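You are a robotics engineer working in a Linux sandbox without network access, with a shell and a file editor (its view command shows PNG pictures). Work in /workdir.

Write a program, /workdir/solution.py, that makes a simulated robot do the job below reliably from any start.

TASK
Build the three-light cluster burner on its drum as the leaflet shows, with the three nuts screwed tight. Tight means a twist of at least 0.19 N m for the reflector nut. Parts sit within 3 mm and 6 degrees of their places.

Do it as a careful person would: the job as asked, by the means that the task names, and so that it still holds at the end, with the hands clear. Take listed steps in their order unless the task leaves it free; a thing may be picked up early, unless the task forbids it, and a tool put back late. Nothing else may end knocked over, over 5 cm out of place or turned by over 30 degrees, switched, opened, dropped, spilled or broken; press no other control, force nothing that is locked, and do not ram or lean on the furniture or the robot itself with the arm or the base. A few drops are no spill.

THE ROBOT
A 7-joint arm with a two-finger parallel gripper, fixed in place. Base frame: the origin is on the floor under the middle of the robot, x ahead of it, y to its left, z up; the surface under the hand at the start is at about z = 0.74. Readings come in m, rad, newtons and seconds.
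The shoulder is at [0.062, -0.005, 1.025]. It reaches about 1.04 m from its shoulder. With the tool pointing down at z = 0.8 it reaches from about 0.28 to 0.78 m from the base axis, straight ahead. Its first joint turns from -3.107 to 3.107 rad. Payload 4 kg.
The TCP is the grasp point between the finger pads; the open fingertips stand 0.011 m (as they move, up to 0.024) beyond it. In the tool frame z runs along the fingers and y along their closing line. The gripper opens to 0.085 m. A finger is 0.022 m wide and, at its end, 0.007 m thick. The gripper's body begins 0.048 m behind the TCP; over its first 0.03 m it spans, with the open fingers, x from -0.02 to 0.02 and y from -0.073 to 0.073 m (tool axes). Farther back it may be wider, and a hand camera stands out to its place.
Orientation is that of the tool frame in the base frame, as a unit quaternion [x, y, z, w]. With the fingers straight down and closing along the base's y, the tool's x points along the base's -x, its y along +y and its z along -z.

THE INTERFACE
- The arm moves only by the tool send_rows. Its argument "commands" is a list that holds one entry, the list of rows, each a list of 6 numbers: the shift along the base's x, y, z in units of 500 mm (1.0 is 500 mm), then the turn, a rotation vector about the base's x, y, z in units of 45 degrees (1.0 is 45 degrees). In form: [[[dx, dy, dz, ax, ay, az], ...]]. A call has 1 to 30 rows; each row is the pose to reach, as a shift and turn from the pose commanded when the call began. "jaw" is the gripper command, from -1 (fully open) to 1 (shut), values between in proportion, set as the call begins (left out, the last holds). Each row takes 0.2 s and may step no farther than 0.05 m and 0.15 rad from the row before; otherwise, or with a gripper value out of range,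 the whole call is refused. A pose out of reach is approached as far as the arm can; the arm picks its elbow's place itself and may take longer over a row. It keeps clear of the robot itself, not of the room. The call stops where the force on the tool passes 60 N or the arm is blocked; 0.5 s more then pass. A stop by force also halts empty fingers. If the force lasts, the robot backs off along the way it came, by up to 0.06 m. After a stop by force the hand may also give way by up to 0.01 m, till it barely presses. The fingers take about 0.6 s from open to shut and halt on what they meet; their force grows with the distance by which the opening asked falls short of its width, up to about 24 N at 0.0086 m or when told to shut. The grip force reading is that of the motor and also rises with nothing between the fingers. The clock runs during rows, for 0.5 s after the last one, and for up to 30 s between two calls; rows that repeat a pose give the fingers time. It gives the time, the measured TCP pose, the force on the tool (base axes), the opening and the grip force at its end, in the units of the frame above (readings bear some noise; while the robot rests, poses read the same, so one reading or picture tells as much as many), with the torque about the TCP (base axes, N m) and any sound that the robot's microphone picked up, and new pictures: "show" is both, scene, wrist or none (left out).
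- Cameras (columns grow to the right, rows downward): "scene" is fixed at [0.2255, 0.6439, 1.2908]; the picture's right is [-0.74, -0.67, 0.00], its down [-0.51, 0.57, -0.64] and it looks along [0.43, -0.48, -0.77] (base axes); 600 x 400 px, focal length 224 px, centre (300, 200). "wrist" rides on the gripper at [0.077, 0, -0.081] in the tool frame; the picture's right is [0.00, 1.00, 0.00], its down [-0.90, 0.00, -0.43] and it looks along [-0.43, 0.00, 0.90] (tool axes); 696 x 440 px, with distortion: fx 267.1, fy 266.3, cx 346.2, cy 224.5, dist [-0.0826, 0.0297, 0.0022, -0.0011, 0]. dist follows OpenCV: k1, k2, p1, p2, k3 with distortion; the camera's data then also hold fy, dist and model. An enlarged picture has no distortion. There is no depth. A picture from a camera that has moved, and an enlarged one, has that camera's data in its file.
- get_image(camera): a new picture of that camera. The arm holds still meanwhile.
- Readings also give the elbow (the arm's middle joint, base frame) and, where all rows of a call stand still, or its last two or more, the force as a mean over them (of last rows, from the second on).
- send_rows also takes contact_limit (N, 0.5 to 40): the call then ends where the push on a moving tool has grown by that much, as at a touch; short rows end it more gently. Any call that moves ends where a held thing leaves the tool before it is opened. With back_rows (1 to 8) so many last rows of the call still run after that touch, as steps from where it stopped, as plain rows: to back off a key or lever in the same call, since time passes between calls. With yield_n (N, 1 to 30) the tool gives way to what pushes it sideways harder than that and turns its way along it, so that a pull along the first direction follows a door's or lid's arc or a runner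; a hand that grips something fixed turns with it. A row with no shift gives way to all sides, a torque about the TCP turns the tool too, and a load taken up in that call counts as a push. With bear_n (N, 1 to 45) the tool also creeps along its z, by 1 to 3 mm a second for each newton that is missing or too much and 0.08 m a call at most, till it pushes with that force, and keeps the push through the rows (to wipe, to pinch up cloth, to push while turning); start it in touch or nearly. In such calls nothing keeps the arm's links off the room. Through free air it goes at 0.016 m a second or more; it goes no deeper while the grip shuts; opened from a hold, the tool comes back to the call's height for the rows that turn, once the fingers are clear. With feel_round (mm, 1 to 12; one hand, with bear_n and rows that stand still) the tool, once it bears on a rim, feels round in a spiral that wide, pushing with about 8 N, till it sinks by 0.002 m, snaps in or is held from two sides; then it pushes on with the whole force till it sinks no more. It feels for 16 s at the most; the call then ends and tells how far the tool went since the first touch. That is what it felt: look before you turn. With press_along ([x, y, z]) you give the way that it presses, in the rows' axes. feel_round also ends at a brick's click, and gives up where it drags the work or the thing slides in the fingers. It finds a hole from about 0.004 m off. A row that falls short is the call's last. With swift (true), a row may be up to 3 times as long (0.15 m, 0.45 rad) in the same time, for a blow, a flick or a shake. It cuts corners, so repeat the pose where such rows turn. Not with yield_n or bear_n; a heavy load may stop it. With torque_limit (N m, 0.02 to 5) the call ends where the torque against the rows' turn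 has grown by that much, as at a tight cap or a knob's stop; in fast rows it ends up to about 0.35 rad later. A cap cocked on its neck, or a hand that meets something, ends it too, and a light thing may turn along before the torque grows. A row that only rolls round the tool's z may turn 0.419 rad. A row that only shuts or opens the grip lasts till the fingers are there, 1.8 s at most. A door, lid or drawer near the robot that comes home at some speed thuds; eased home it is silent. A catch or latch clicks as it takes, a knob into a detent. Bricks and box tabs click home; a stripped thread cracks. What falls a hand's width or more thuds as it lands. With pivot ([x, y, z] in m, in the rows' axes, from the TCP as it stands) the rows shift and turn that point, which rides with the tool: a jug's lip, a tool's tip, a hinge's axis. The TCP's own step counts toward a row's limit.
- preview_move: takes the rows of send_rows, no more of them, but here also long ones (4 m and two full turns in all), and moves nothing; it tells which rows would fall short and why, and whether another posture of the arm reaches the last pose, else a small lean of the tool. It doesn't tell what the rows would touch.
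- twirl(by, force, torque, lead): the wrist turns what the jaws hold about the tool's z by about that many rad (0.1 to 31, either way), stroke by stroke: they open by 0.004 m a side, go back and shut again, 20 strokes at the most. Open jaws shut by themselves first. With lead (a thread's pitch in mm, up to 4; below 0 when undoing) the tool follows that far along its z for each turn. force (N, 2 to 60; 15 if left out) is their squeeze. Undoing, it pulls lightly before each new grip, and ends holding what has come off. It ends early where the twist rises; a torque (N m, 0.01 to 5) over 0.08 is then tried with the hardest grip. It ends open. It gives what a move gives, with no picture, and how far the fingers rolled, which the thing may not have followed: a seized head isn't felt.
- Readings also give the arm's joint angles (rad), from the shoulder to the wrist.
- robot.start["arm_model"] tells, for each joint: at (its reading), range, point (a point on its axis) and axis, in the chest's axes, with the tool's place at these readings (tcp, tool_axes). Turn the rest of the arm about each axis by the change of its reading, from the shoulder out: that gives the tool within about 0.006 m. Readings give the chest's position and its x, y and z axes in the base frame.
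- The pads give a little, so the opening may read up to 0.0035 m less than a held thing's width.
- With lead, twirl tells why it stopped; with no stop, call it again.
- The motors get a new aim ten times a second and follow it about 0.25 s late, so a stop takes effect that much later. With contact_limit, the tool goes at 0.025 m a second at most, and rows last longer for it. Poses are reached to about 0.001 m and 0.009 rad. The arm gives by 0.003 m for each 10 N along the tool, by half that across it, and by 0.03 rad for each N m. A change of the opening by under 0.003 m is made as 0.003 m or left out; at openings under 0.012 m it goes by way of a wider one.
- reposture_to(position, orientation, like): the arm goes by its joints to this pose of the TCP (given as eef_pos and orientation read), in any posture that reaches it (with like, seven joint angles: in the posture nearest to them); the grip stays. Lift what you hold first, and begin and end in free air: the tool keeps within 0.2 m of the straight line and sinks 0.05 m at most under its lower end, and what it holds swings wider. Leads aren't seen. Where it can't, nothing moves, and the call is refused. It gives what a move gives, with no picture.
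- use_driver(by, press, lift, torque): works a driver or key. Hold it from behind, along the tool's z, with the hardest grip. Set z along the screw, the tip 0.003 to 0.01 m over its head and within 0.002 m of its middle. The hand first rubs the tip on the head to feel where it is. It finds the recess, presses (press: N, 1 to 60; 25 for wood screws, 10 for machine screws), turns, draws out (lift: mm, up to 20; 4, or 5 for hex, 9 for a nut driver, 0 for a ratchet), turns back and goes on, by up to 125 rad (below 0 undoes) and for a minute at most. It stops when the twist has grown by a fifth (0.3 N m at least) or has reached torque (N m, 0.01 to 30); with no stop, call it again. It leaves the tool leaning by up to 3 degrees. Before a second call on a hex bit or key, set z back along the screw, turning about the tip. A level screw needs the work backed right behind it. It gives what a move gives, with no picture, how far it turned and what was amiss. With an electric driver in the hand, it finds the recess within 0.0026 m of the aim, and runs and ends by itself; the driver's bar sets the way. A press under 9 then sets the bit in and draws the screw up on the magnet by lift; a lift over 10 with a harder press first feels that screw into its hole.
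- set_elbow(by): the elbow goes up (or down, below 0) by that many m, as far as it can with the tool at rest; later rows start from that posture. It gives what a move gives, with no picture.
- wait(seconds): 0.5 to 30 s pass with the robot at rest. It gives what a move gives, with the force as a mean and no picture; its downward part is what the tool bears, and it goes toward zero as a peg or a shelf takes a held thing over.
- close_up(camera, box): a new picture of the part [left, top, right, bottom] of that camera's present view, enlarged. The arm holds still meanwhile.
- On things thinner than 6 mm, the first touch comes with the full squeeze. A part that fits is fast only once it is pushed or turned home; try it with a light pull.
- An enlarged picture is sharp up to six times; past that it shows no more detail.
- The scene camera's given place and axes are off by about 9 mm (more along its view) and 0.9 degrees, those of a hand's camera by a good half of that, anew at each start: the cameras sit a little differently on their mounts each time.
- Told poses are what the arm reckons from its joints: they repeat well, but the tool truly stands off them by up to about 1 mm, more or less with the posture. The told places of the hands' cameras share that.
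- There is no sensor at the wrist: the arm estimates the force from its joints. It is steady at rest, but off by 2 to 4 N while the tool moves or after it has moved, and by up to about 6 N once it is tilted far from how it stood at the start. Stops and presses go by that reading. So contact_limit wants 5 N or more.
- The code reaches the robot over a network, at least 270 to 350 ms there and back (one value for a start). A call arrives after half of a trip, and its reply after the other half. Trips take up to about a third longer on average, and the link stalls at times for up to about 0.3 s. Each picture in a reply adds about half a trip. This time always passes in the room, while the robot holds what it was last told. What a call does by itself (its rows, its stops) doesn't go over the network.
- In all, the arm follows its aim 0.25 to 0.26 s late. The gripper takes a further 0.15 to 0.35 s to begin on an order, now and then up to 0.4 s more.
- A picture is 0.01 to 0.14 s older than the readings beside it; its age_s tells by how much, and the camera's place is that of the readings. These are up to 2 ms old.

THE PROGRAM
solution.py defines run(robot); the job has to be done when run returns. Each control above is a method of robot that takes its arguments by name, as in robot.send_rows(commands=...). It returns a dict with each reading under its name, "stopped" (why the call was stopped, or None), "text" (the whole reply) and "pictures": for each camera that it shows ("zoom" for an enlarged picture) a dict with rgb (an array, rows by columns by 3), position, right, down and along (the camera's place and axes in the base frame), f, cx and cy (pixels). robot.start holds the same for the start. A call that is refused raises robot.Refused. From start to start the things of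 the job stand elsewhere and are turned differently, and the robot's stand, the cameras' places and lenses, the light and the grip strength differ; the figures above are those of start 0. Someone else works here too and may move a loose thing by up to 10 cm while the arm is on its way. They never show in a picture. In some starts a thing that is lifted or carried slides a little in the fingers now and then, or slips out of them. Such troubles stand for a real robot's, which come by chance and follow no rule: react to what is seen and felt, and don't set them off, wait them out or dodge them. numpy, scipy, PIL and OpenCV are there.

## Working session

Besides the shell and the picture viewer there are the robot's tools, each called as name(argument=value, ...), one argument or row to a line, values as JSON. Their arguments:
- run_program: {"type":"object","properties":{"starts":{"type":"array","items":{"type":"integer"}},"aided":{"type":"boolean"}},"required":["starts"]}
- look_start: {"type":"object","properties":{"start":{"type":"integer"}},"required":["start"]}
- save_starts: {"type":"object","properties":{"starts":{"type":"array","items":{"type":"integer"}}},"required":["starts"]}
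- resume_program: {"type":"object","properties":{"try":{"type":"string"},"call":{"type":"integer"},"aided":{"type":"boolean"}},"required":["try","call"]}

Start 0 reads:
time: 0.0
eef_pos: [0.5418, -0.0506, 1.0172]
orientation: [0.0, 1.0, -0.001, 0.002]
force: [0.0, 0.0, 0.0]
moment: [0.0, 0.0, 0.0]
opening: 0.0851
grasp_force: 0.0
joint angles: [0.356, 0.501, 0.756, 1.405, -0.344, 1.367, -2.735]
elbow: [0.256, 0.0651, 1.392]
chest position: [-0.0001, -0.0, 1.0249]
chest axes: [[1.0, 0.0004, 0.0], [-0.0004, 1.0, 0.0], [0.0, 0.0, 1.0]]
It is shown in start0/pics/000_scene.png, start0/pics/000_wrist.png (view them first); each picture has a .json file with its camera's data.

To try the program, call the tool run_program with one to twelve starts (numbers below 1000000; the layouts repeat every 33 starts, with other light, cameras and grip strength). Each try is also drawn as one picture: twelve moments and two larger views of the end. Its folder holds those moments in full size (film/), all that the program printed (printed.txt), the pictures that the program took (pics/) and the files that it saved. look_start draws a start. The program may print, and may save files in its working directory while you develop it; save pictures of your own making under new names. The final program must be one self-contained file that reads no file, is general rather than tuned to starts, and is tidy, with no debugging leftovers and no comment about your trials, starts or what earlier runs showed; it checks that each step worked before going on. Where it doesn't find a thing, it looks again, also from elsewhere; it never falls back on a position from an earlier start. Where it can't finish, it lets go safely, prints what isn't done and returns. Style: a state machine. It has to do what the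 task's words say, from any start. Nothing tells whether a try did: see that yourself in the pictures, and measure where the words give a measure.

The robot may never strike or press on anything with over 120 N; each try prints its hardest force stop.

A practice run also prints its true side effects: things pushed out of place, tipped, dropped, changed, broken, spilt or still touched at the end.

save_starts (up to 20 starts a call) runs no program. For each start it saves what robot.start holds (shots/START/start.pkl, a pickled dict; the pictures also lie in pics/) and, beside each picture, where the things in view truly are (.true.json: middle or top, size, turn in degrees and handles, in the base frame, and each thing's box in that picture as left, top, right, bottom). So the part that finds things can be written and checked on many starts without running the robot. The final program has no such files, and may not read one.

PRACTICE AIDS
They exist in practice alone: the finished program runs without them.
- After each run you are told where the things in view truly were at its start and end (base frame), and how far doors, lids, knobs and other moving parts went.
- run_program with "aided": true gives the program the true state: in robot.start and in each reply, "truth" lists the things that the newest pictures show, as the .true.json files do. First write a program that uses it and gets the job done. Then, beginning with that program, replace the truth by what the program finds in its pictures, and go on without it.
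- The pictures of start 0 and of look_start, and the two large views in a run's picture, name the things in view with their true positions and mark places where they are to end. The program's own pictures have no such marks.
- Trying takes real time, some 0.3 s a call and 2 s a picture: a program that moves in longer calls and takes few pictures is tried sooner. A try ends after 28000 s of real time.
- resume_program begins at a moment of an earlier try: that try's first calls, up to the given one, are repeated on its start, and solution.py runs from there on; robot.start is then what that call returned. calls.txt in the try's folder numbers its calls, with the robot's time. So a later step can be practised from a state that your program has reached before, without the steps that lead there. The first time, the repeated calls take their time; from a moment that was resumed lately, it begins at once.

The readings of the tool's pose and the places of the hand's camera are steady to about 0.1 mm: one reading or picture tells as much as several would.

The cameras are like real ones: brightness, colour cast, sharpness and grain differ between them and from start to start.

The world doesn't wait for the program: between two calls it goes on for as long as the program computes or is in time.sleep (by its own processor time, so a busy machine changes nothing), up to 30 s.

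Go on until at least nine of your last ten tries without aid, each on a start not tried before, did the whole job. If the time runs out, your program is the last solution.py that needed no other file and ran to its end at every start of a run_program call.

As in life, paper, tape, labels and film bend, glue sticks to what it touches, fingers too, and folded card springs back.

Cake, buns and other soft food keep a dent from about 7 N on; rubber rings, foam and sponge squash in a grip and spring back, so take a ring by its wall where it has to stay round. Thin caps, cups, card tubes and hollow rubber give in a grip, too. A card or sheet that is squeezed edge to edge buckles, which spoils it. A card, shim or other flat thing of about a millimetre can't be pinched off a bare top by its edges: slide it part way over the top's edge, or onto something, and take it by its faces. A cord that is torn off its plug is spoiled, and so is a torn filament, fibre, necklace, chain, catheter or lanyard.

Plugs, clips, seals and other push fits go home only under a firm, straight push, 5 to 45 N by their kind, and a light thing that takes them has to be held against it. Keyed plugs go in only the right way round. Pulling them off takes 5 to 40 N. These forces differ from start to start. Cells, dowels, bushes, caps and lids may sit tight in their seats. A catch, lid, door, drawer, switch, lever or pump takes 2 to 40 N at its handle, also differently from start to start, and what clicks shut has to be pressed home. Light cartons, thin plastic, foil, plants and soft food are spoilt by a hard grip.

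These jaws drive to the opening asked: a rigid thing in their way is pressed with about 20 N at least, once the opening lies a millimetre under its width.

```bash
cd /workdir; ls -laR . | head -50; cat start0/pics/*.json; nproc; free -g; python3 -c "import cv2, scipy, numpy; print(cv2.__version__, scipy.__version__, numpy.__version__)"; pip list 2>/dev/null
```

```text
.:
total 16
drwxr-xr-x  4 agent agent 4096 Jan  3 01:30 .
drwxr-xr-x 22 root  root  4096 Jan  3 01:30 ..
drwxr-xr-x  2 agent agent 4096 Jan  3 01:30 pics
drwxr-xr-x  3 agent agent 4096 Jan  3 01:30 start0

./pics:
total 8
drwxr-xr-x 2 agent agent 4096 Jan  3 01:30 .
drwxr-xr-x 4 agent agent 4096 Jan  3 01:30 ..

./start0:
total 12
drwxr-xr-x 3 agent agent 4096 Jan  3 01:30 .
drwxr-xr-x 4 agent agent 4096 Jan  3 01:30 ..
drwxr-xr-x 2 agent agent 4096 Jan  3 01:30 pics

./start0/pics:
total 720
drwxr-xr-x 2 agent agent   4096 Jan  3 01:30 .
drwxr-xr-x 3 agent agent   4096 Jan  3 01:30 ..
-rw-r--r-- 1 agent agent    197 Jan  1  1970 000_scene.json
-rw-r--r-- 1 agent agent 364158 Jan  1  1970 000_scene.png
-rw-r--r-- 1 agent agent    274 Jan  1  1970 000_wrist.json
-rw-r--r-- 1 agent agent 355875 Jan  1  1970 000_wrist.png
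{"position": [0.2255, 0.6439, 1.2908], "right": [-0.7412, -0.6713, 0.0], "down": [-0.5147, 0.5683, -0.642], "along": [0.431, -0.4759, -0.7667], "f": 223.9, "cx": 300.0, "cy": 200.0, "age_s": 0.103}{"position": [0.4639, -0.0502, 1.098], "right": [-0.0006, 1.0, -0.0004], "down": [0.9009, 0.0007, 0.434], "along": [0.434, -0.0001, -0.9009], "f": 267.1, "cx": 346.2, "cy": 224.5, "fy": 266.3, "dist": [-0.0826, 0.0297, 0.0022, -0.0011, 0], "model": "radial", "age_s": 0.117}2
               total        used        free      shared  buff/cache   available
Mem:               3           0           3           0           0           3
Swap:              0           0           0
4.12.0 1.16.1 2.3.5
```

View /workdir/start0/pics/000_scene.png

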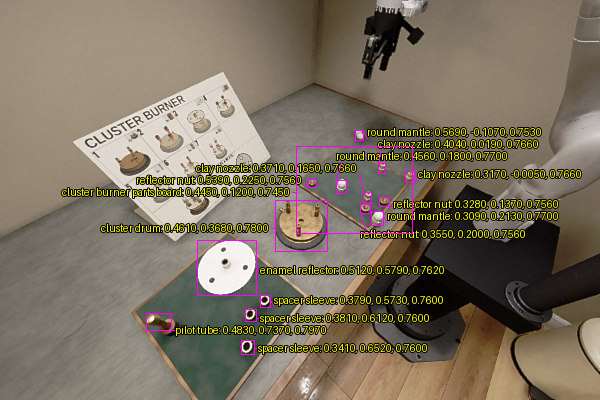

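View /workdir/start0/pics/000_wrist.png

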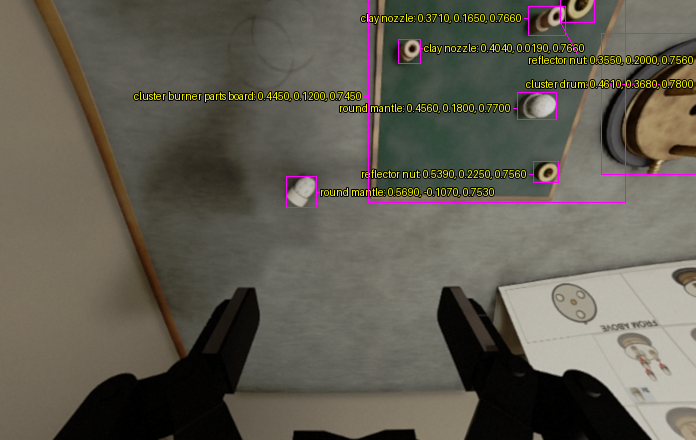

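save_starts(
  starts=[0,1,2,3,4,5,6,7,8,9,10,11,12,13,14,15,16,17,18,19],
)

```text
shots/0: start.pkl, pics/000_scene.true.json, pics/000_wrist.true.json
shots/1: start.pkl, pics/000_scene.true.json, pics/000_wrist.true.json
shots/2: start.pkl, pics/000_scene.true.json, pics/000_wrist.true.json
shots/3: start.pkl, pics/000_scene.true.json, pics/000_wrist.true.json
shots/4: start.pkl, pics/000_scene.true.json, pics/000_wrist.true.json
shots/5: start.pkl, pics/000_scene.true.json, pics/000_wrist.true.json
shots/6: start.pkl, pics/000_scene.true.json, pics/000_wrist.true.json
shots/7: start.pkl, pics/000_scene.true.json, pics/000_wrist.true.json
shots/8: start.pkl, pics/000_scene.true.json, pics/000_wrist.true.json
shots/9: start.pkl, pics/000_scene.true.json, pics/000_wrist.true.json
shots/10: start.pkl, pics/000_scene.true.json, pics/000_wrist.true.json
shots/11: start.pkl, pics/000_scene.true.json, pics/000_wrist.true.json
shots/12: start.pkl, pics/000_scene.true.json, pics/000_wrist.true.json
shots/13: start.pkl, pics/000_scene.true.json, pics/000_wrist.true.json
shots/14: start.pkl, pics/000_scene.true.json, pics/000_wrist.true.json
shots/15: start.pkl, pics/000_scene.true.json, pics/000_wrist.true.json
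shots/16: start.pkl, pics/000_scene.true.json, pics/000_wrist.true.json
shots/17: start.pkl, pics/000_scene.true.json, pics/000_wrist.true.json
shots/18: start.pkl, pics/000_scene.true.json, pics/000_wrist.true.json
shots/19: start.pkl, pics/000_scene.true.json, pics/000_wrist.true.json
```

look_start(
  start=1,
)

```text
time: 0.0
eef_pos: [0.2716, 0.3707, 1.0757]
orientation: [-0.001, 1.0, 0.001, 0.0]
force: [0.0, 0.0, 0.0]
moment: [0.0, 0.0, 0.0]
opening: 0.0851
grasp_force: 0.1
joint angles: [1.026, 0.279, -0.03, 1.433, 0.007, 1.428, 2.086]
elbow: [0.124, 0.0961, 1.429]
chest position: [0.0001, 0.0001, 1.0247]
chest axes: [[1.0, 0.0004, 0.0], [-0.0004, 1.0, 0.0], [0.0, 0.0, 1.0]]
pictures: runs/002_start1/pics/000_scene.png, runs/002_start1/pics/000_wrist.png
```

```bash
cd /workdir; cat shots/0/pics/000_scene.true.json; echo; cat shots/0/pics/000_wrist.true.json; ls shots/0/pics; python3 -c "
import pickle
d=pickle.load(open('shots/0/start.pkl','rb'))
for k,v in d.items():
    if k!='pictures': print(k,v)
for k,v in d['pictures'].items():
    print(k,{a:b for a,b in v.items() if a!='rgb'})
"
```

```text
{"time_s": 0.0, "things": [{"name": "cluster drum", "centre": [0.461, 0.368, 0.78], "size": [0.148, 0.155, 0.081], "yaw": -86.0, "tilt": 0, "foot_top_z": [0.74, 0.821], "box": [275, 200, 327, 251]}, {"name": "spacer sleeve", "centre": [0.341, 0.652, 0.76], "size": [0.02, 0.02, 0.02], "yaw": -16.0, "tilt": 0, "foot_top_z": [0.75, 0.77], "box": [241, 340, 254, 354]}, {"name": "clay nozzle", "centre": [0.371, 0.165, 0.766], "size": [0.018, 0.018, 0.032], "yaw": -2.0, "tilt": 0, "foot_top_z": [0.75, 0.782], "box": [363, 192, 371, 203]}, {"name": "round mantle", "centre": [0.456, 0.18, 0.77], "size": [0.028, 0.028, 0.04], "yaw": 107.0, "tilt": 0, "foot_top_z": [0.75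, 0.79], "box": [336, 180, 346, 193]}, {"name": "spacer sleeve", "centre": [0.381, 0.612, 0.76], "size": [0.02, 0.02, 0.02], "yaw": -151.0, "tilt": 0, "foot_top_z": [0.75, 0.77], "box": [245, 309, 256, 321]}, {"name": "clay nozzle", "centre": [0.317, -0.005, 0.766], "size": [0.018, 0.018, 0.032], "yaw": -147.0, "tilt": 0, "foot_top_z": [0.75, 0.782], "box": [405, 171, 414, 182]}, {"name": "round mantle", "centre": [0.309, 0.213, 0.77], "size": [0.028, 0.028, 0.04], "yaw": 124.0, "tilt": 0, "foot_top_z": [0.75, 0.79], "box": [371, 211, 383, 225]}, {"name": "spacer sleeve", "centre": [0.379, 0.573, 0.76], "size": [0.02, 0.02, 0.02], "yaw": -175.0, "tilt": 0, "foot_top_z": [0.75, 0.77], "box": [260, 295, 270, 307]}, {"name": "clay nozzle", "centre": [0.404, 0.019, 0.766], "size": [0.018, 0.018, 0.032], "yaw": 126.0, "tilt": 0, "foot_top_z": [0.75, 0.782], "box": [378, 163, 385, 173]}, {"name": "round mantle", "centre": [0.569, -0.107, 0.753], "size": [0.028, 0.028, 0.04], "yaw": -108.0, "tilt": 96, "foot_top_z": [0.734, 0.772], "box": [355, 130, 363, 140]}, {"name": "enamel reflector", "centre": [0.512, 0.579, 0.762], "size": [0.14, 0.14, 0.024], "yaw": 5.0, "tilt": 0, "foot_top_z": [0.75, 0.774], "box": [197, 240, 256, 295]}, {"name": "pilot tube", "centre": [0.483, 0.737, 0.797], "size": [0.018, 0.018, 0.094], "yaw": -86.0, "tilt": 0, "foot_top_z": [0.75, 0.844], "box": [146, 313, 171, 330]}, {"name": "reflector nut", "centre": [0.355, 0.2, 0.756], "size": [0.026, 0.026, 0.012], "yaw": -90.0, "tilt": 0, "foot_top_z": [0.75, 0.762], "box": [360, 204, 370, 213]}, {"name": "reflector nut", "centre": [0.328, 0.137, 0.756], "size": [0.026, 0.026, 0.012], "yaw": 102.0, "tilt": 0, "foot_top_z": [0.75, 0.762], "box": [379, 197, 389, 206]}, {"name": "reflector nut", "centre": [0.539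, 0.225, 0.756], "size": [0.026, 0.026, 0.012], "yaw": 112.0, "tilt": 0, "foot_top_z": [0.75, 0.762], "box": [308, 179, 316, 187]}, {"name": "cluster burner parts board", "centre": [0.445, 0.12, 0.745], "size": [0.27, 0.28, 0.01], "yaw": -90.0, "tilt": 0, "foot_top_z": [0.74, 0.75], "box": [296, 146, 412, 233]}]}
{"time_s": 0.0, "things": [{"name": "cluster drum", "centre": [0.461, 0.368, 0.78], "size": [0.148, 0.155, 0.081], "yaw": -86.0, "tilt": 0, "foot_top_z": [0.74, 0.821], "box": [601, 33, 718, 174]}, {"name": "spacer sleeve", "centre": [0.341, 0.652, 0.76], "size": [0.02, 0.02, 0.02], "yaw": -16.0, "tilt": 0, "foot_top_z": [0.75, 0.77]}, {"name": "clay nozzle", "centre": [0.371, 0.165, 0.766], "size": [0.018, 0.018, 0.032], "yaw": -2.0, "tilt": 0, "foot_top_z": [0.75, 0.782], "box": [528, 6, 565, 35]}, {"name": "round mantle", "centre": [0.456, 0.18, 0.77], "size": [0.028, 0.028, 0.04], "yaw": 107.0, "tilt": 0, "foot_top_z": [0.75, 0.79], "box": [517, 92, 556, 119]}, {"name": "spacer sleeve", "centre": [0.381, 0.612, 0.76], "size": [0.02, 0.02, 0.02], "yaw": -151.0, "tilt": 0, "foot_top_z": [0.75, 0.77]}, {"name": "clay nozzle", "centre": [0.317, -0.005, 0.766], "size": [0.018, 0.018, 0.032], "yaw": -147.0, "tilt": 0, "foot_top_z": [0.75, 0.782]}, {"name": "round mantle", "centre": [0.309, 0.213, 0.77], "size": [0.028, 0.028, 0.04], "yaw": 124.0, "tilt": 0, "foot_top_z": [0.75, 0.79]}, {"name": "spacer sleeve", "centre": [0.379, 0.573, 0.76], "size": [0.02, 0.02, 0.02], "yaw": -175.0, "tilt": 0, "foot_top_z": [0.75, 0.77]}, {"name": "clay nozzle", "centre": [0.404, 0.019, 0.766], "size": [0.018, 0.018, 0.032], "yaw": 126.0, "tilt": 0, "foot_top_z": [0.75, 0.782], "box": [398, 39, 420, 63]}, {"name": "round mantle", "centre": [0.569, -0.107, 0.753], "size": [0.028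, 0.028, 0.04], "yaw": -108.0, "tilt": 96, "foot_top_z": [0.734, 0.772], "box": [286, 176, 316, 207]}, {"name": "enamel reflector", "centre": [0.512, 0.579, 0.762], "size": [0.14, 0.14, 0.024], "yaw": 5.0, "tilt": 0, "foot_top_z": [0.75, 0.774]}, {"name": "pilot tube", "centre": [0.483, 0.737, 0.797], "size": [0.018, 0.018, 0.094], "yaw": -86.0, "tilt": 0, "foot_top_z": [0.75, 0.844]}, {"name": "reflector nut", "centre": [0.355, 0.2, 0.756], "size": [0.026, 0.026, 0.012], "yaw": -90.0, "tilt": 0, "foot_top_z": [0.75, 0.762], "box": [560, -1, 594, 22]}, {"name": "reflector nut", "centre": [0.328, 0.137, 0.756], "size": [0.026, 0.026, 0.012], "yaw": 102.0, "tilt": 0, "foot_top_z": [0.75, 0.762]}, {"name": "reflector nut", "centre": [0.539, 0.225, 0.756], "size": [0.026, 0.026, 0.012], "yaw": 112.0, "tilt": 0, "foot_top_z": [0.75, 0.762], "box": [533, 161, 558, 182]}, {"name": "cluster burner parts board", "centre": [0.445, 0.12, 0.745], "size": [0.27, 0.28, 0.01], "yaw": -90.0, "tilt": 0, "foot_top_z": [0.74, 0.75], "box": [368, -3, 625, 202]}]}000_scene.json
000_scene.png
000_scene.true.json
000_wrist.json
000_wrist.png
000_wrist.true.json
stopped None
text time: 0.0
eef_pos: [0.5418, -0.0506, 1.0172]
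orientation: [0.0, 1.0, -0.001, 0.002]
force: [0.0, 0.0, 0.0]
moment: [0.0, 0.0, 0.0]
opening: 0.0851
grasp_force: 0.0
joint angles: [0.356, 0.501, 0.756, 1.405, -0.344, 1.367, -2.735]
elbow: [0.256, 0.0651, 1.392]
chest position: [-0.0001, -0.0, 1.0249]
chest axes: [[1.0, 0.0004, 0.0], [-0.0004, 1.0, 0.0], [0.0, 0.0, 1.0]]
time 0.0
eef_pos [0.5418, -0.0506, 1.0172]
orientation [0.0, 1.0, -0.001, 0.002]
force [0.0, 0.0, 0.0]
moment [0.0, 0.0, 0.0]
opening 0.0851
grasp_force 0.0
joint angles [0.356, 0.501, 0.756, 1.405, -0.344, 1.367, -2.735]
elbow [0.256, 0.0651, 1.392]
chest position [-0.0001, -0.0, 1.0249]
chest axes [[1.0, 0.0004, 0.0], [-0.0004, 1.0, 0.0], [0.0, 0.0, 1.0]]
arm_model {'at': [0.35552, 0.50161, 0.75555, 1.40464, -0.34348, 1.36607, -2.73528], 'range': [[-3.05433, 3.05433], [-2.19911, 2.19911], [-3.05433, 3.05433], [0.03491, 2.53073], [-3.05433, 3.05433], [-2.04204, 2.04204], [-3.05433, 3.05433]], 'point': [[0.06, 0.0, -0.1284], [0.0619, -0.005, 0.0], [0.1589, 0.0242, 0.1845], [0.2557, 0.0651, 0.3668], [0.4453, -0.0099, 0.323], [0.5407, -0.0508, 0.3018], [0.5413, -0.0508, 0.1343]], 'axis': [[0.0, 0.0, 1.0], [-0.3481, 0.9375, 0.0], [-0.4507, -0.1674, -0.8768], [0.3103, 0.8917, -0.3297], [-0.9, 0.3872, 0.2002], [0.3953, 0.9186, 0.0003], [-0.003, 0.0009, 1.0]], 'slides': [False, False, False, False, False, False, False], 'tcp': [0.5417, -0.0509, -0.0077], 'tool_axes': [[-1.0, 0.0, -0.003], [0.0, 1.0, -0.0009], [0.003, -0.0009, -1.0]]}
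scene {'position': array([0.2255, 0.6439, 1.2908]), 'right': array([-0.7412, -0.6713,  0.    ]), 'down': array([-0.5147,  0.5683, -0.642 ]), 'along': array([ 0.431 , -0.4759, -0.7667]), 'f': 223.9, 'cx': 300.0, 'cy': 200.0, 'age_s': 0.103}
wrist {'position': array([ 0.4639, -0.0502,  1.098 ]), 'right': array([-6.e-04,  1.e+00, -4.e-04]), 'down': array([9.009e-01, 7.000e-04, 4.340e-01]), 'along': array([ 4.340e-01, -1.000e-04, -9.009e-01]), 'f': 267.1, 'cx': 346.2, 'cy': 224.5, 'fy': 266.3, 'dist': array([-0.0826,  0.0297,  0.0022, -0.0011,  0.    ]), 'model': 'radial', 'age_s': 0.117}
```

View /workdir/runs/002_start1/pics/000_scene.png

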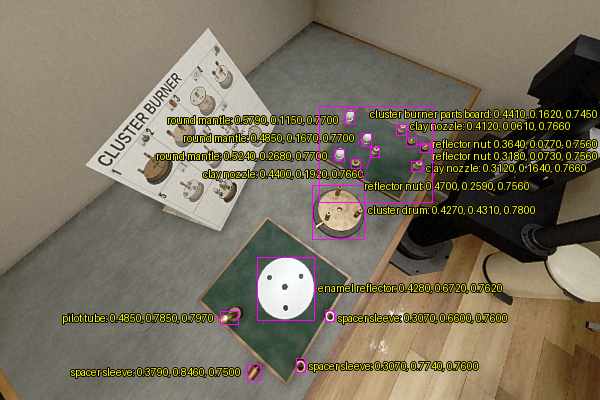

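View /workdir/runs/002_start1/pics/000_wrist.png

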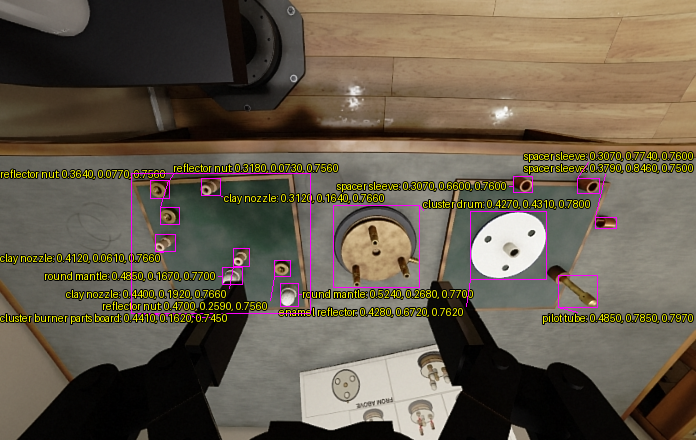

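save_starts(
  starts=[20,21,22,23,24,25,26,27,28,29,30,31,32,33,34,35,36,37,38,39],
)

```text
shots/20: start.pkl, pics/000_scene.true.json, pics/000_wrist.true.json
shots/21: start.pkl, pics/000_scene.true.json, pics/000_wrist.true.json
shots/22: start.pkl, pics/000_scene.true.json, pics/000_wrist.true.json
shots/23: start.pkl, pics/000_scene.true.json, pics/000_wrist.true.json
shots/24: start.pkl, pics/000_scene.true.json, pics/000_wrist.true.json
shots/25: start.pkl, pics/000_scene.true.json, pics/000_wrist.true.json
shots/26: start.pkl, pics/000_scene.true.json, pics/000_wrist.true.json
shots/27: start.pkl, pics/000_scene.true.json, pics/000_wrist.true.json
shots/28: start.pkl, pics/000_scene.true.json, pics/000_wrist.true.json
shots/29: start.pkl, pics/000_scene.true.json, pics/000_wrist.true.json
shots/30: start.pkl, pics/000_scene.true.json, pics/000_wrist.true.json
shots/31: start.pkl, pics/000_scene.true.json, pics/000_wrist.true.json
shots/32: start.pkl, pics/000_scene.true.json, pics/000_wrist.true.json
shots/33: start.pkl, pics/000_scene.true.json, pics/000_wrist.true.json
shots/34: start.pkl, pics/000_scene.true.json, pics/000_wrist.true.json
shots/35: start.pkl, pics/000_scene.true.json, pics/000_wrist.true.json
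shots/36: start.pkl, pics/000_scene.true.json, pics/000_wrist.true.json
shots/37: start.pkl, pics/000_scene.true.json, pics/000_wrist.true.json
shots/38: start.pkl, pics/000_scene.true.json, pics/000_wrist.true.json
shots/39: start.pkl, pics/000_scene.true.json, pics/000_wrist.true.json
```

```bash
cd /workdir; cat > tab.py <<'E'
import json,pickle,sys,numpy as np
for s in range(40):
    try: d=pickle.load(open(f'shots/{s}/start.pkl','rb'))
    except: continue
    T={}
    th=json.load(open(f'shots/{s}/pics/000_scene.true.json'))['things']
    print(s,'eef',d['eef_pos'],'n',len(th),'scene',d['pictures']['scene']['position'],d['pictures']['scene']['f'],'chest',d['chest position'])
    for t in th:
        if t['name'] in('cluster drum','enamel reflector','pilot tube') or 'board' in t['name'] or t['tilt']>3 or t['foot_top_z'][0]<0.748:
            print('    ',t['name'],t['centre'],t['size'],t['yaw'],t['tilt'],t['foot_top_z'])
E
python3 tab.py
```

```text
0 eef [0.5418, -0.0506, 1.0172] n 16 scene [0.2255 0.6439 1.2908] 223.9 chest [-0.0001, -0.0, 1.0249]
     cluster drum [0.461, 0.368, 0.78] [0.148, 0.155, 0.081] -86.0 0 [0.74, 0.821]
     round mantle [0.569, -0.107, 0.753] [0.028, 0.028, 0.04] -108.0 96 [0.734, 0.772]
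     enamel reflector [0.512, 0.579, 0.762] [0.14, 0.14, 0.024] 5.0 0 [0.75, 0.774]
     pilot tube [0.483, 0.737, 0.797] [0.018, 0.018, 0.094] -86.0 0 [0.75, 0.844]
     cluster burner parts board [0.445, 0.12, 0.745] [0.27, 0.28, 0.01] -90.0 0 [0.74, 0.75]
1 eef [0.2716, 0.3707, 1.0757] n 16 scene [0.4028 0.6461 1.2888] 201.1 chest [0.0001, 0.0001, 1.0247]
     cluster drum [0.427, 0.431, 0.78] [0.148, 0.155, 0.081] -18.0 0 [0.74, 0.821]
     spacer sleeve [0.379, 0.846, 0.75] [0.02, 0.02, 0.02] 176.0 90 [0.737, 0.762]
     enamel reflector [0.428, 0.672, 0.762] [0.14, 0.14, 0.024] -81.0 0 [0.75, 0.774]
     pilot tube [0.485, 0.785, 0.797] [0.018, 0.018, 0.094] -90.0 0 [0.75, 0.844]
     cluster burner parts board [0.441, 0.162, 0.745] [0.27, 0.28, 0.01] -88.0 0 [0.74, 0.75]
2 eef [0.4594, -0.0287, 1.0364] n 16 scene [0.2254 0.6452 1.4495] 248.4 chest [0.0, -0.0001, 1.0248]
     cluster drum [0.612, 0.377, 0.78] [0.148, 0.155, 0.081] 92.0 0 [0.74, 0.821]
     enamel reflector [0.606, 0.601, 0.762] [0.14, 0.14, 0.024] -94.0 0 [0.75, 0.774]
     pilot tube [0.617, 0.735, 0.797] [0.018, 0.018, 0.094] -94.0 0 [0.75, 0.844]
     cluster burner parts board [0.595, 0.12, 0.745] [0.27, 0.28, 0.01] -90.0 0 [0.74, 0.75]
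3 eef [0.3032, 0.3457, 1.0553] n 16 scene [0.4019 0.4949 1.4491] 201.1 chest [-0.0, -0.0001, 1.0249]
     cluster drum [0.483, 0.354, 0.78] [0.148, 0.155, 0.081] -88.0 0 [0.74, 0.821]
     enamel reflector [0.5, 0.575, 0.762] [0.14, 0.14, 0.024] -140.0 0 [0.75, 0.774]
     pilot tube [0.535, 0.735, 0.797] [0.018, 0.018, 0.094] -90.0 0 [0.75, 0.844]
     cluster burner parts board [0.495, 0.12, 0.745] [0.27, 0.28, 0.01] -90.0 0 [0.74, 0.75]
4 eef [0.3388, 0.3106, 1.0459] n 16 scene [0.0587 0.6481 1.2914] 225.2 chest [-0.0, 0.0001, 1.0248]
     cluster drum [0.626, 0.383, 0.78] [0.148, 0.155, 0.081] -75.0 0 [0.74, 0.821]
     enamel reflector [0.658, 0.586, 0.762] [0.14, 0.14, 0.024] 111.0 0 [0.75, 0.774]
     pilot tube [0.656, 0.733, 0.797] [0.018, 0.018, 0.094] -94.0 0 [0.75, 0.844]
     cluster burner parts board [0.579, 0.13, 0.745] [0.27, 0.28, 0.01] -85.0 0 [0.74, 0.75]
5 eef [0.4262, 0.1463, 1.0957] n 16 scene [0.0587 0.4949 1.2923] 308.4 chest [-0.0001, -0.0001, 1.0246]
     cluster drum [0.558, 0.324, 0.78] [0.148, 0.155, 0.081] 79.0 0 [0.74, 0.821]
     enamel reflector [0.6, 0.539, 0.762] [0.14, 0.14, 0.024] -162.0 0 [0.75, 0.774]
     pilot tube [0.594, 0.667, 0.797] [0.018, 0.018, 0.094] -96.0 0 [0.75, 0.844]
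     cluster burner parts board [0.545, 0.07, 0.745] [0.27, 0.28, 0.01] -90.0 0 [0.74, 0.75]
6 eef [0.4184, -0.1093, 1.0679] n 16 scene [0.0593 0.4969 1.2924] 256.1 chest [0.0, -0.0, 1.0248]
     cluster drum [0.551, 0.386, 0.78] [0.148, 0.155, 0.081] 138.0 0 [0.74, 0.821]
     enamel reflector [0.57, 0.621, 0.762] [0.14, 0.14, 0.024] -112.0 0 [0.75, 0.774]
     pilot tube [0.535, 0.735, 0.797] [0.018, 0.018, 0.094] -90.0 0 [0.75, 0.844]
     cluster burner parts board [0.516, 0.12, 0.745] [0.27, 0.28, 0.01] -91.0 0 [0.74, 0.75]
7 eef [0.4327, -0.1543, 1.0892] n 16 scene [0.2195 0.6432 1.4498] 201.1 chest [0.0, -0.0, 1.0248]
     cluster drum [0.452, 0.369, 0.78] [0.148, 0.155, 0.081] -84.0 0 [0.74, 0.821]
     enamel reflector [0.512, 0.544, 0.762] [0.14, 0.14, 0.024] 5.0 0 [0.75, 0.774]
     pilot tube [0.499, 0.723, 0.797] [0.018, 0.018, 0.094] -84.0 0 [0.75, 0.844]
     cluster burner parts board [0.445, 0.12, 0.745] [0.27, 0.28, 0.01] -90.0 0 [0.74, 0.75]
8 eef [0.2744, 0.3688, 0.9951] n 16 scene [0.4034 0.6467 1.2887] 201.1 chest [0.0002, 0.0, 1.0248]
     cluster drum [0.516, 0.355, 0.78] [0.148, 0.155, 0.081] -95.0 0 [0.74, 0.821]
     round mantle [0.617, -0.109, 0.753] [0.028, 0.028, 0.04] -152.0 96 [0.734, 0.773]
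     enamel reflector [0.584, 0.625, 0.762] [0.14, 0.14, 0.024] 1.0 0 [0.75, 0.774]
     pilot tube [0.536, 0.747, 0.797] [0.018, 0.018, 0.094] -74.0 0 [0.75, 0.844]
     cluster burner parts board [0.495, 0.12, 0.745] [0.27, 0.28, 0.01] -90.0 0 [0.74, 0.75]
9 eef [0.1953, 0.3213, 1.0965] n 16 scene [0.3997 0.4999 1.4478] 214.4 chest [-0.0001, 0.0001, 1.0248]
     cluster drum [0.427, 0.469, 0.78] [0.148, 0.155, 0.081] 3.0 0 [0.74, 0.821]
     enamel reflector [0.536, 0.635, 0.762] [0.14, 0.14, 0.024] -88.0 0 [0.75, 0.774]
     pilot tube [0.485, 0.835, 0.797] [0.018, 0.018, 0.094] -90.0 0 [0.75, 0.844]
     cluster burner parts board [0.421, 0.218, 0.745] [0.27, 0.28, 0.01] -88.0 0 [0.74, 0.75]
10 eef [0.4413, -0.1307, 1.0835] n 16 scene [0.0586 0.4953 1.2924] 259.7 chest [-0.0, 0.0001, 1.0248]
     cluster drum [0.508, 0.352, 0.78] [0.148, 0.155, 0.081] -91.0 0 [0.74, 0.821]
     enamel reflector [0.512, 0.575, 0.762] [0.14, 0.14, 0.024] -100.0 0 [0.75, 0.774]
     pilot tube [0.536, 0.708, 0.797] [0.018, 0.018, 0.094] -100.0 0 [0.75, 0.844]
     cluster burner parts board [0.495, 0.12, 0.745] [0.27, 0.28, 0.01] -90.0 0 [0.74, 0.75]
11 eef [0.4262, 0.1725, 1.0426] n 16 scene [0.2255 0.6456 1.4499] 307.1 chest [-0.0002, 0.0001, 1.0248]
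     cluster drum [0.598, 0.377, 0.78] [0.148, 0.155, 0.081] -21.0 0 [0.74, 0.821]
     round mantle [0.359, -0.044, 0.753] [0.028, 0.028, 0.04] -68.0 96 [0.736, 0.77]
     enamel reflector [0.613, 0.581, 0.762] [0.14, 0.14, 0.024] -10.0 0 [0.75, 0.774]
     pilot tube [0.614, 0.74, 0.797] [0.018, 0.018, 0.094] -94.0 0 [0.75, 0.844]
     cluster burner parts board [0.545, 0.12, 0.745] [0.27, 0.28, 0.01] -90.0 0 [0.74, 0.75]
12 eef [0.2875, 0.3598, 1.0298] n 16 scene [0.3991 0.6453 1.2888] 201.1 chest [0.0001, 0.0001, 1.0249]
     cluster drum [0.523, 0.377, 0.78] [0.148, 0.155, 0.081] -75.0 0 [0.74, 0.821]
     enamel reflector [0.614, 0.587, 0.762] [0.14, 0.14, 0.024] 122.0 0 [0.75, 0.774]
     pilot tube [0.585, 0.735, 0.797] [0.018, 0.018, 0.094] -90.0 0 [0.75, 0.844]
     cluster burner parts board [0.524, 0.121, 0.745] [0.27, 0.28, 0.01] -92.0 0 [0.74, 0.75]
13 eef [0.4601, 0.0121, 1.0424] n 16 scene [0.0587 0.4959 1.2921] 271.7 chest [-0.0, 0.0, 1.0249]
     cluster drum [0.527, 0.381, 0.78] [0.148, 0.155, 0.081] -80.0 0 [0.74, 0.821]
     spacer sleeve [0.504, 0.788, 0.75] [0.02, 0.02, 0.02] -75.0 0 [0.74, 0.76]
     enamel reflector [0.535, 0.6, 0.762] [0.14, 0.14, 0.024] -90.0 0 [0.75, 0.774]
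     pilot tube [0.535, 0.735, 0.797] [0.018, 0.018, 0.094] -90.0 0 [0.75, 0.844]
     cluster burner parts board [0.497, 0.126, 0.745] [0.27, 0.28, 0.01] -87.0 0 [0.74, 0.75]
14 eef [0.3846, 0.1666, 1.0697] n 16 scene [0.3974 0.6459 1.4487] 245.6 chest [-0.0, 0.0, 1.0247]
     cluster drum [0.56, 0.31, 0.78] [0.148, 0.155, 0.081] 178.0 0 [0.74, 0.821]
     enamel reflector [0.564, 0.518, 0.762] [0.14, 0.14, 0.024] 13.0 0 [0.75, 0.774]
     pilot tube [0.565, 0.674, 0.797] [0.018, 0.018, 0.094] -85.0 0 [0.75, 0.844]
     cluster burner parts board [0.495, 0.07, 0.745] [0.27, 0.28, 0.01] -90.0 0 [0.74, 0.75]
15 eef [0.4277, 0.1596, 0.9893] n 16 scene [0.4045 0.4994 1.4486] 263.7 chest [0.0001, -0.0001, 1.0249]
     cluster drum [0.503, 0.409, 0.78] [0.148, 0.155, 0.081] -82.0 0 [0.74, 0.821]
     enamel reflector [0.541, 0.629, 0.762] [0.14, 0.14, 0.024] -126.0 0 [0.75, 0.774]
     pilot tube [0.526, 0.793, 0.797] [0.018, 0.018, 0.094] -88.0 0 [0.75, 0.844]
     cluster burner parts board [0.495, 0.17, 0.745] [0.27, 0.28, 0.01] -90.0 0 [0.74, 0.75]
16 eef [0.457, 0.1849, 1.0226] n 16 scene [0.2233 0.6407 1.2925] 228.4 chest [-0.0001, -0.0, 1.0248]
     cluster drum [0.607, 0.286, 0.78] [0.148, 0.155, 0.081] -82.0 0 [0.74, 0.821]
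     enamel reflector [0.682, 0.5, 0.762] [0.14, 0.14, 0.024] 112.0 0 [0.75, 0.774]
     pilot tube [0.635, 0.635, 0.797] [0.018, 0.018, 0.094] -90.0 0 [0.75, 0.844]
     cluster burner parts board [0.595, 0.02, 0.745] [0.27, 0.28, 0.01] -90.0 0 [0.74, 0.75]
17 eef [0.1631, 0.4297, 1.0437] n 15 scene [0.3965 0.6468 1.2886] 201.1 chest [-0.0001, 0.0002, 1.0248]
     cluster drum [0.549, 0.425, 0.78] [0.148, 0.155, 0.081] -93.0 0 [0.74, 0.821]
     enamel reflector [0.599, 0.648, 0.762] [0.14, 0.14, 0.024] -113.0 0 [0.75, 0.774]
     pilot tube [0.567, 0.778, 0.797] [0.018, 0.018, 0.094] -92.0 0 [0.75, 0.844]
18 eef [0.5358, 0.0898, 1.0084] n 16 scene [0.2264 0.4982 1.4497] 310.2 chest [0.0, 0.0, 1.0249]
     cluster drum [0.535, 0.43, 0.78] [0.148, 0.155, 0.081] 54.0 0 [0.74, 0.821]
     enamel reflector [0.535, 0.65, 0.762] [0.14, 0.14, 0.024] -90.0 0 [0.75, 0.774]
     pilot tube [0.535, 0.785, 0.797] [0.018, 0.018, 0.094] -90.0 0 [0.75, 0.844]
     cluster burner parts board [0.495, 0.17, 0.745] [0.27, 0.28, 0.01] -90.0 0 [0.74, 0.75]
19 eef [0.3099, 0.3581, 1.0455] n 16 scene [0.4017 0.4986 1.448 ] 246.9 chest [0.0, -0.0, 1.0248]
     cluster drum [0.513, 0.329, 0.78] [0.148, 0.155, 0.081] -177.0 0 [0.74, 0.821]
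     round mantle [0.621, -0.107, 0.753] [0.028, 0.028, 0.04] 158.0 96 [0.734, 0.772]
     enamel reflector [0.523, 0.516, 0.762] [0.14, 0.14, 0.024] 15.0 0 [0.75, 0.774]
     pilot tube [0.52, 0.685, 0.797] [0.018, 0.018, 0.094] -86.0 0 [0.75, 0.844]
     cluster burner parts board [0.487, 0.588, 0.757] [0.27, 0.28, 0.034] -86.0 0 [0.74, 0.774]
20 eef [0.4287, 0.165, 1.0039] n 16 scene [0.0555 0.6449 1.4502] 239.8 chest [-0.0, 0.0001, 1.0249]
     cluster drum [0.425, 0.478, 0.78] [0.148, 0.155, 0.081] -73.0 0 [0.74, 0.821]
     enamel reflector [0.504, 0.699, 0.762] [0.14, 0.14, 0.024] -148.0 0 [0.75, 0.774]
     pilot tube [0.468, 0.837, 0.797] [0.018, 0.018, 0.094] -92.0 0 [0.75, 0.844]
     cluster burner parts board [0.435, 0.194, 0.745] [0.27, 0.28, 0.01] -83.0 0 [0.74, 0.75]
21 eef [0.4524, -0.0808, 1.0507] n 16 scene [0.0582 0.6455 1.2919] 241.6 chest [-0.0, -0.0001, 1.0248]
     cluster drum [0.508, 0.447, 0.78] [0.148, 0.155, 0.081] 92.0 0 [0.74, 0.821]
     enamel reflector [0.467, 0.624, 0.762] [0.14, 0.14, 0.024] 89.0 0 [0.75, 0.774]
     pilot tube [0.485, 0.785, 0.797] [0.018, 0.018, 0.094] -90.0 0 [0.75, 0.844]
     cluster burner parts board [0.444, 0.17, 0.745] [0.27, 0.28, 0.01] -88.0 0 [0.74, 0.75]
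22 eef [0.239, 0.4406, 1.0249] n 16 scene [0.3982 0.6465 1.4484] 286.7 chest [0.0001, -0.0002, 1.0248]
     cluster drum [0.458, 0.347, 0.78] [0.148, 0.155, 0.081] -88.0 0 [0.74, 0.821]
     spacer sleeve [0.603, 0.628, 0.75] [0.02, 0.02, 0.02] -87.0 90 [0.737, 0.762]
     enamel reflector [0.485, 0.55, 0.762] [0.14, 0.14, 0.024] -90.0 0 [0.75, 0.774]
     pilot tube [0.485, 0.685, 0.797] [0.018, 0.018, 0.094] -90.0 0 [0.75, 0.844]
     cluster burner parts board [0.445, 0.59, 0.757] [0.27, 0.28, 0.034] -90.0 0 [0.74, 0.774]
23 eef [0.4648, -0.078, 1.0438] n 16 scene [0.3977 0.6451 1.289 ] 201.1 chest [0.0002, -0.0, 1.0249]
     cluster drum [0.47, 0.319, 0.78] [0.148, 0.155, 0.081] 93.0 0 [0.74, 0.821]
     spacer sleeve [0.404, 0.752, 0.75] [0.02, 0.02, 0.02] -9.0 90 [0.737, 0.762]
     enamel reflector [0.539, 0.569, 0.762] [0.14, 0.14, 0.024] 1.0 0 [0.75, 0.774]
     pilot tube [0.533, 0.678, 0.797] [0.018, 0.018, 0.094] -92.0 0 [0.75, 0.844]
     cluster burner parts board [0.523, 0.082, 0.745] [0.27, 0.28, 0.01] -92.0 0 [0.74, 0.75]
24 eef [0.4507, -0.089, 1.0767] n 15 scene [0.0574 0.6458 1.2911] 205.6 chest [0.0, 0.0001, 1.0248]
     cluster drum [0.473, 0.469, 0.78] [0.148, 0.155, 0.081] -103.0 0 [0.74, 0.821]
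     spacer sleeve [0.609, 0.768, 0.75] [0.02, 0.02, 0.02] -96.0 90 [0.737, 0.762]
     enamel reflector [0.444, 0.725, 0.762] [0.14, 0.14, 0.024] -16.0 0 [0.75, 0.774]
     pilot tube [0.485, 0.835, 0.797] [0.018, 0.018, 0.094] -90.0 0 [0.75, 0.844]
25 eef [0.4793, 0.2897, 0.9962] n 16 scene [0.06   0.6458 1.2934] 291.3 chest [-0.0001, -0.0, 1.0249]
     cluster drum [0.589, 0.368, 0.78] [0.148, 0.155, 0.081] 169.0 0 [0.74, 0.821]
     enamel reflector [0.58, 0.604, 0.762] [0.14, 0.14, 0.024] -89.0 0 [0.75, 0.774]
     pilot tube [0.577, 0.739, 0.797] [0.018, 0.018, 0.094] -89.0 0 [0.75, 0.844]
     cluster burner parts board [0.544, 0.12, 0.745] [0.27, 0.28, 0.01] -89.0 0 [0.74, 0.75]
26 eef [0.2484, 0.3864, 1.0825] n 15 scene [0.4016 0.6453 1.2888] 201.1 chest [0.0, 0.0, 1.0247]
     cluster drum [0.598, 0.433, 0.78] [0.148, 0.155, 0.081] -163.0 0 [0.74, 0.821]
     enamel reflector [0.584, 0.63, 0.762] [0.14, 0.14, 0.024] -92.0 0 [0.75, 0.774]
     pilot tube [0.61, 0.786, 0.797] [0.018, 0.018, 0.094] -90.0 0 [0.75, 0.844]
27 eef [0.3565, 0.3446, 1.0162] n 16 scene [0.4035 0.6444 1.2887] 284.8 chest [-0.0001, 0.0001, 1.0247]
     cluster drum [0.611, 0.367, 0.78] [0.148, 0.155, 0.081] -80.0 0 [0.74, 0.821]
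     round mantle [0.666, -0.127, 0.753] [0.028, 0.028, 0.04] -153.0 96 [0.734, 0.772]
     enamel reflector [0.672, 0.584, 0.762] [0.14, 0.14, 0.024] 120.0 0 [0.75, 0.774]
     pilot tube [0.651, 0.737, 0.797] [0.018, 0.018, 0.094] -95.0 0 [0.75, 0.844]
     cluster burner parts board [0.578, 0.122, 0.745] [0.27, 0.28, 0.01] -90.0 0 [0.74, 0.75]
28 eef [0.2809, 0.4214, 1.0055] n 16 scene [0.4039 0.4985 1.288 ] 201.1 chest [-0.0, 0.0, 1.0247]
     cluster drum [0.581, 0.38, 0.78] [0.148, 0.155, 0.081] 118.0 0 [0.74, 0.821]
     enamel reflector [0.537, 0.597, 0.762] [0.14, 0.14, 0.024] 176.0 0 [0.75, 0.774]
     pilot tube [0.565, 0.735, 0.797] [0.018, 0.018, 0.094] -92.0 0 [0.75, 0.844]
     cluster burner parts board [0.521, 0.642, 0.757] [0.27, 0.28, 0.034] -92.0 0 [0.74, 0.774]
29 eef [0.4853, 0.2452, 1.0136] n 16 scene [0.0579 0.6454 1.2916] 282.6 chest [0.0, -0.0001, 1.0248]
     cluster drum [0.617, 0.355, 0.78] [0.148, 0.155, 0.081] -93.0 0 [0.74, 0.821]
     enamel reflector [0.663, 0.554, 0.762] [0.14, 0.14, 0.024] 98.0 0 [0.75, 0.774]
     pilot tube [0.658, 0.726, 0.797] [0.018, 0.018, 0.094] -94.0 0 [0.75, 0.844]
     cluster burner parts board [0.595, 0.12, 0.745] [0.27, 0.28, 0.01] -90.0 0 [0.74, 0.75]
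30 eef [0.2366, 0.3943, 1.0052] n 16 scene [0.399  0.4983 1.4479] 279.8 chest [0.0002, -0.0, 1.0248]
     cluster drum [0.59, 0.324, 0.78] [0.148, 0.155, 0.081] -124.0 0 [0.74, 0.821]
     enamel reflector [0.583, 0.556, 0.762] [0.14, 0.14, 0.024] -88.0 0 [0.75, 0.774]
     pilot tube [0.58, 0.691, 0.797] [0.018, 0.018, 0.094] -88.0 0 [0.75, 0.844]
     reflector nut [0.403, -0.061, 0.753] [0.026, 0.026, 0.012] 3.0 42 [0.738, 0.768]
     cluster burner parts board [0.542, 0.595, 0.757] [0.27, 0.28, 0.034] -88.0 0 [0.74, 0.774]
31 eef [0.4356, -0.1473, 1.069] n 16 scene [0.4002 0.6432 1.4498] 211.2 chest [0.0, 0.0001, 1.0247]
     cluster drum [0.45, 0.341, 0.78] [0.148, 0.155, 0.081] -75.0 0 [0.74, 0.821]
     round mantle [0.431, -0.161, 0.753] [0.028, 0.028, 0.04] -62.0 96 [0.734, 0.772]
     enamel reflector [0.524, 0.577, 0.762] [0.14, 0.14, 0.024] 173.0 0 [0.75, 0.774]
     pilot tube [0.501, 0.685, 0.797] [0.018, 0.018, 0.094] -92.0 0 [0.75, 0.844]
     cluster burner parts board [0.446, 0.067, 0.745] [0.27, 0.28, 0.01] -90.0 0 [0.74, 0.75]
32 eef [0.2818, 0.4192, 1.0283] n 16 scene [0.397  0.6496 1.4482] 224.1 chest [0.0001, 0.0001, 1.0248]
     cluster drum [0.451, 0.42, 0.78] [0.148, 0.155, 0.081] -2.0 0 [0.74, 0.821]
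     enamel reflector [0.492, 0.653, 0.762] [0.14, 0.14, 0.024] -90.0 0 [0.75, 0.774]
     pilot tube [0.491, 0.788, 0.797] [0.018, 0.018, 0.094] -90.0 0 [0.75, 0.844]
     cluster burner parts board [0.449, 0.177, 0.745] [0.27, 0.28, 0.01] -87.0 0 [0.74, 0.75]
33 eef [0.443, 0.122, 1.0966] n 16 scene [0.0564 0.4959 1.4503] 273.8 chest [-0.0001, 0.0002, 1.0248]
     cluster drum [0.461, 0.368, 0.78] [0.148, 0.155, 0.081] -86.0 0 [0.74, 0.821]
     round mantle [0.569, -0.107, 0.753] [0.028, 0.028, 0.04] -108.0 96 [0.734, 0.772]
     enamel reflector [0.512, 0.579, 0.762] [0.14, 0.14, 0.024] 5.0 0 [0.75, 0.774]
     pilot tube [0.483, 0.737, 0.797] [0.018, 0.018, 0.094] -86.0 0 [0.75, 0.844]
     cluster burner parts board [0.445, 0.12, 0.745] [0.27, 0.28, 0.01] -90.0 0 [0.74, 0.75]
34 eef [0.5412, 0.0724, 1.0165] n 16 scene [0.0584 0.6457 1.2918] 265.4 chest [0.0002, -0.0, 1.0249]
     cluster drum [0.427, 0.431, 0.78] [0.148, 0.155, 0.081] -18.0 0 [0.74, 0.821]
     spacer sleeve [0.379, 0.846, 0.75] [0.02, 0.02, 0.02] 176.0 90 [0.737, 0.762]
     enamel reflector [0.428, 0.672, 0.762] [0.14, 0.14, 0.024] -81.0 0 [0.75, 0.774]
     pilot tube [0.485, 0.785, 0.797] [0.018, 0.018, 0.094] -90.0 0 [0.75, 0.844]
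     cluster burner parts board [0.441, 0.162, 0.745] [0.27, 0.28, 0.01] -88.0 0 [0.74, 0.75]
35 eef [0.4578, 0.0481, 1.0214] n 16 scene [0.2256 0.6431 1.2909] 274.3 chest [0.0, -0.0001, 1.0246]
     cluster drum [0.612, 0.377, 0.78] [0.148, 0.155, 0.081] 92.0 0 [0.74, 0.821]
     enamel reflector [0.606, 0.601, 0.762] [0.14, 0.14, 0.024] -94.0 0 [0.75, 0.774]
     pilot tube [0.617, 0.735, 0.797] [0.018, 0.018, 0.094] -94.0 0 [0.75, 0.844]
     cluster burner parts board [0.595, 0.12, 0.745] [0.27, 0.28, 0.01] -90.0 0 [0.74, 0.75]
36 eef [0.3328, 0.3174, 1.0579] n 16 scene [0.404  0.6447 1.2897] 227.0 chest [0.0, -0.0002, 1.0248]
     cluster drum [0.483, 0.354, 0.78] [0.148, 0.155, 0.081] -88.0 0 [0.74, 0.821]
     enamel reflector [0.5, 0.575, 0.762] [0.14, 0.14, 0.024] -140.0 0 [0.75, 0.774]
     pilot tube [0.535, 0.735, 0.797] [0.018, 0.018, 0.094] -90.0 0 [0.75, 0.844]
     cluster burner parts board [0.495, 0.12, 0.745] [0.27, 0.28, 0.01] -90.0 0 [0.74, 0.75]
37 eef [0.4358, 0.1467, 1.0084] n 16 scene [0.2273 0.498  1.2903] 271.3 chest [0.0, 0.0, 1.0248]
     cluster drum [0.626, 0.383, 0.78] [0.148, 0.155, 0.081] -75.0 0 [0.74, 0.821]
     enamel reflector [0.658, 0.586, 0.762] [0.14, 0.14, 0.024] 111.0 0 [0.75, 0.774]
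     pilot tube [0.656, 0.733, 0.797] [0.018, 0.018, 0.094] -94.0 0 [0.75, 0.844]
     cluster burner parts board [0.579, 0.13, 0.745] [0.27, 0.28, 0.01] -85.0 0 [0.74, 0.75]
38 eef [0.4487, 0.3065, 1.0528] n 16 scene [0.0586 0.6458 1.2916] 262.5 chest [0.0, 0.0, 1.0248]
     cluster drum [0.558, 0.324, 0.78] [0.148, 0.155, 0.081] 79.0 0 [0.74, 0.821]
     enamel reflector [0.6, 0.539, 0.762] [0.14, 0.14, 0.024] -162.0 0 [0.75, 0.774]
     pilot tube [0.594, 0.667, 0.797] [0.018, 0.018, 0.094] -96.0 0 [0.75, 0.844]
     cluster burner parts board [0.545, 0.07, 0.745] [0.27, 0.28, 0.01] -90.0 0 [0.74, 0.75]
39 eef [0.4617, -0.1874, 1.0654] n 16 scene [0.0565 0.6427 1.2924] 241.9 chest [-0.0001, 0.0002, 1.0247]
     cluster drum [0.551, 0.386, 0.78] [0.148, 0.155, 0.081] 138.0 0 [0.74, 0.821]
     enamel reflector [0.57, 0.621, 0.762] [0.14, 0.14, 0.024] -112.0 0 [0.75, 0.774]
     pilot tube [0.535, 0.735, 0.797] [0.018, 0.018, 0.094] -90.0 0 [0.75, 0.844]
     cluster burner parts board [0.516, 0.12, 0.745] [0.27, 0.28, 0.01] -91.0 0 [0.74, 0.75]
```

```bash
cd /workdir; cat > solution.py <<'E'
import numpy as np
def run(robot):
    r=robot.close_up(camera="scene", box=[70,60,290,250])
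    print(r['text'])
    print({k:v for k,v in r['pictures']['zoom'].items() if k!='rgb'}, r['pictures']['zoom']['rgb'].shape)
    r=robot.close_up(camera="scene", box=[80,100,180,200])
    r=robot.close_up(camera="scene", box=[160,80,260,180])
    r=robot.close_up(camera="scene", box=[110,160,210,240])
    r=robot.close_up(camera="scene", box=[180,130,280,230])
    r=robot.close_up(camera="scene", box=[260,190,360,260])
    print(dir(robot))
E
```

```text
(no output)
```

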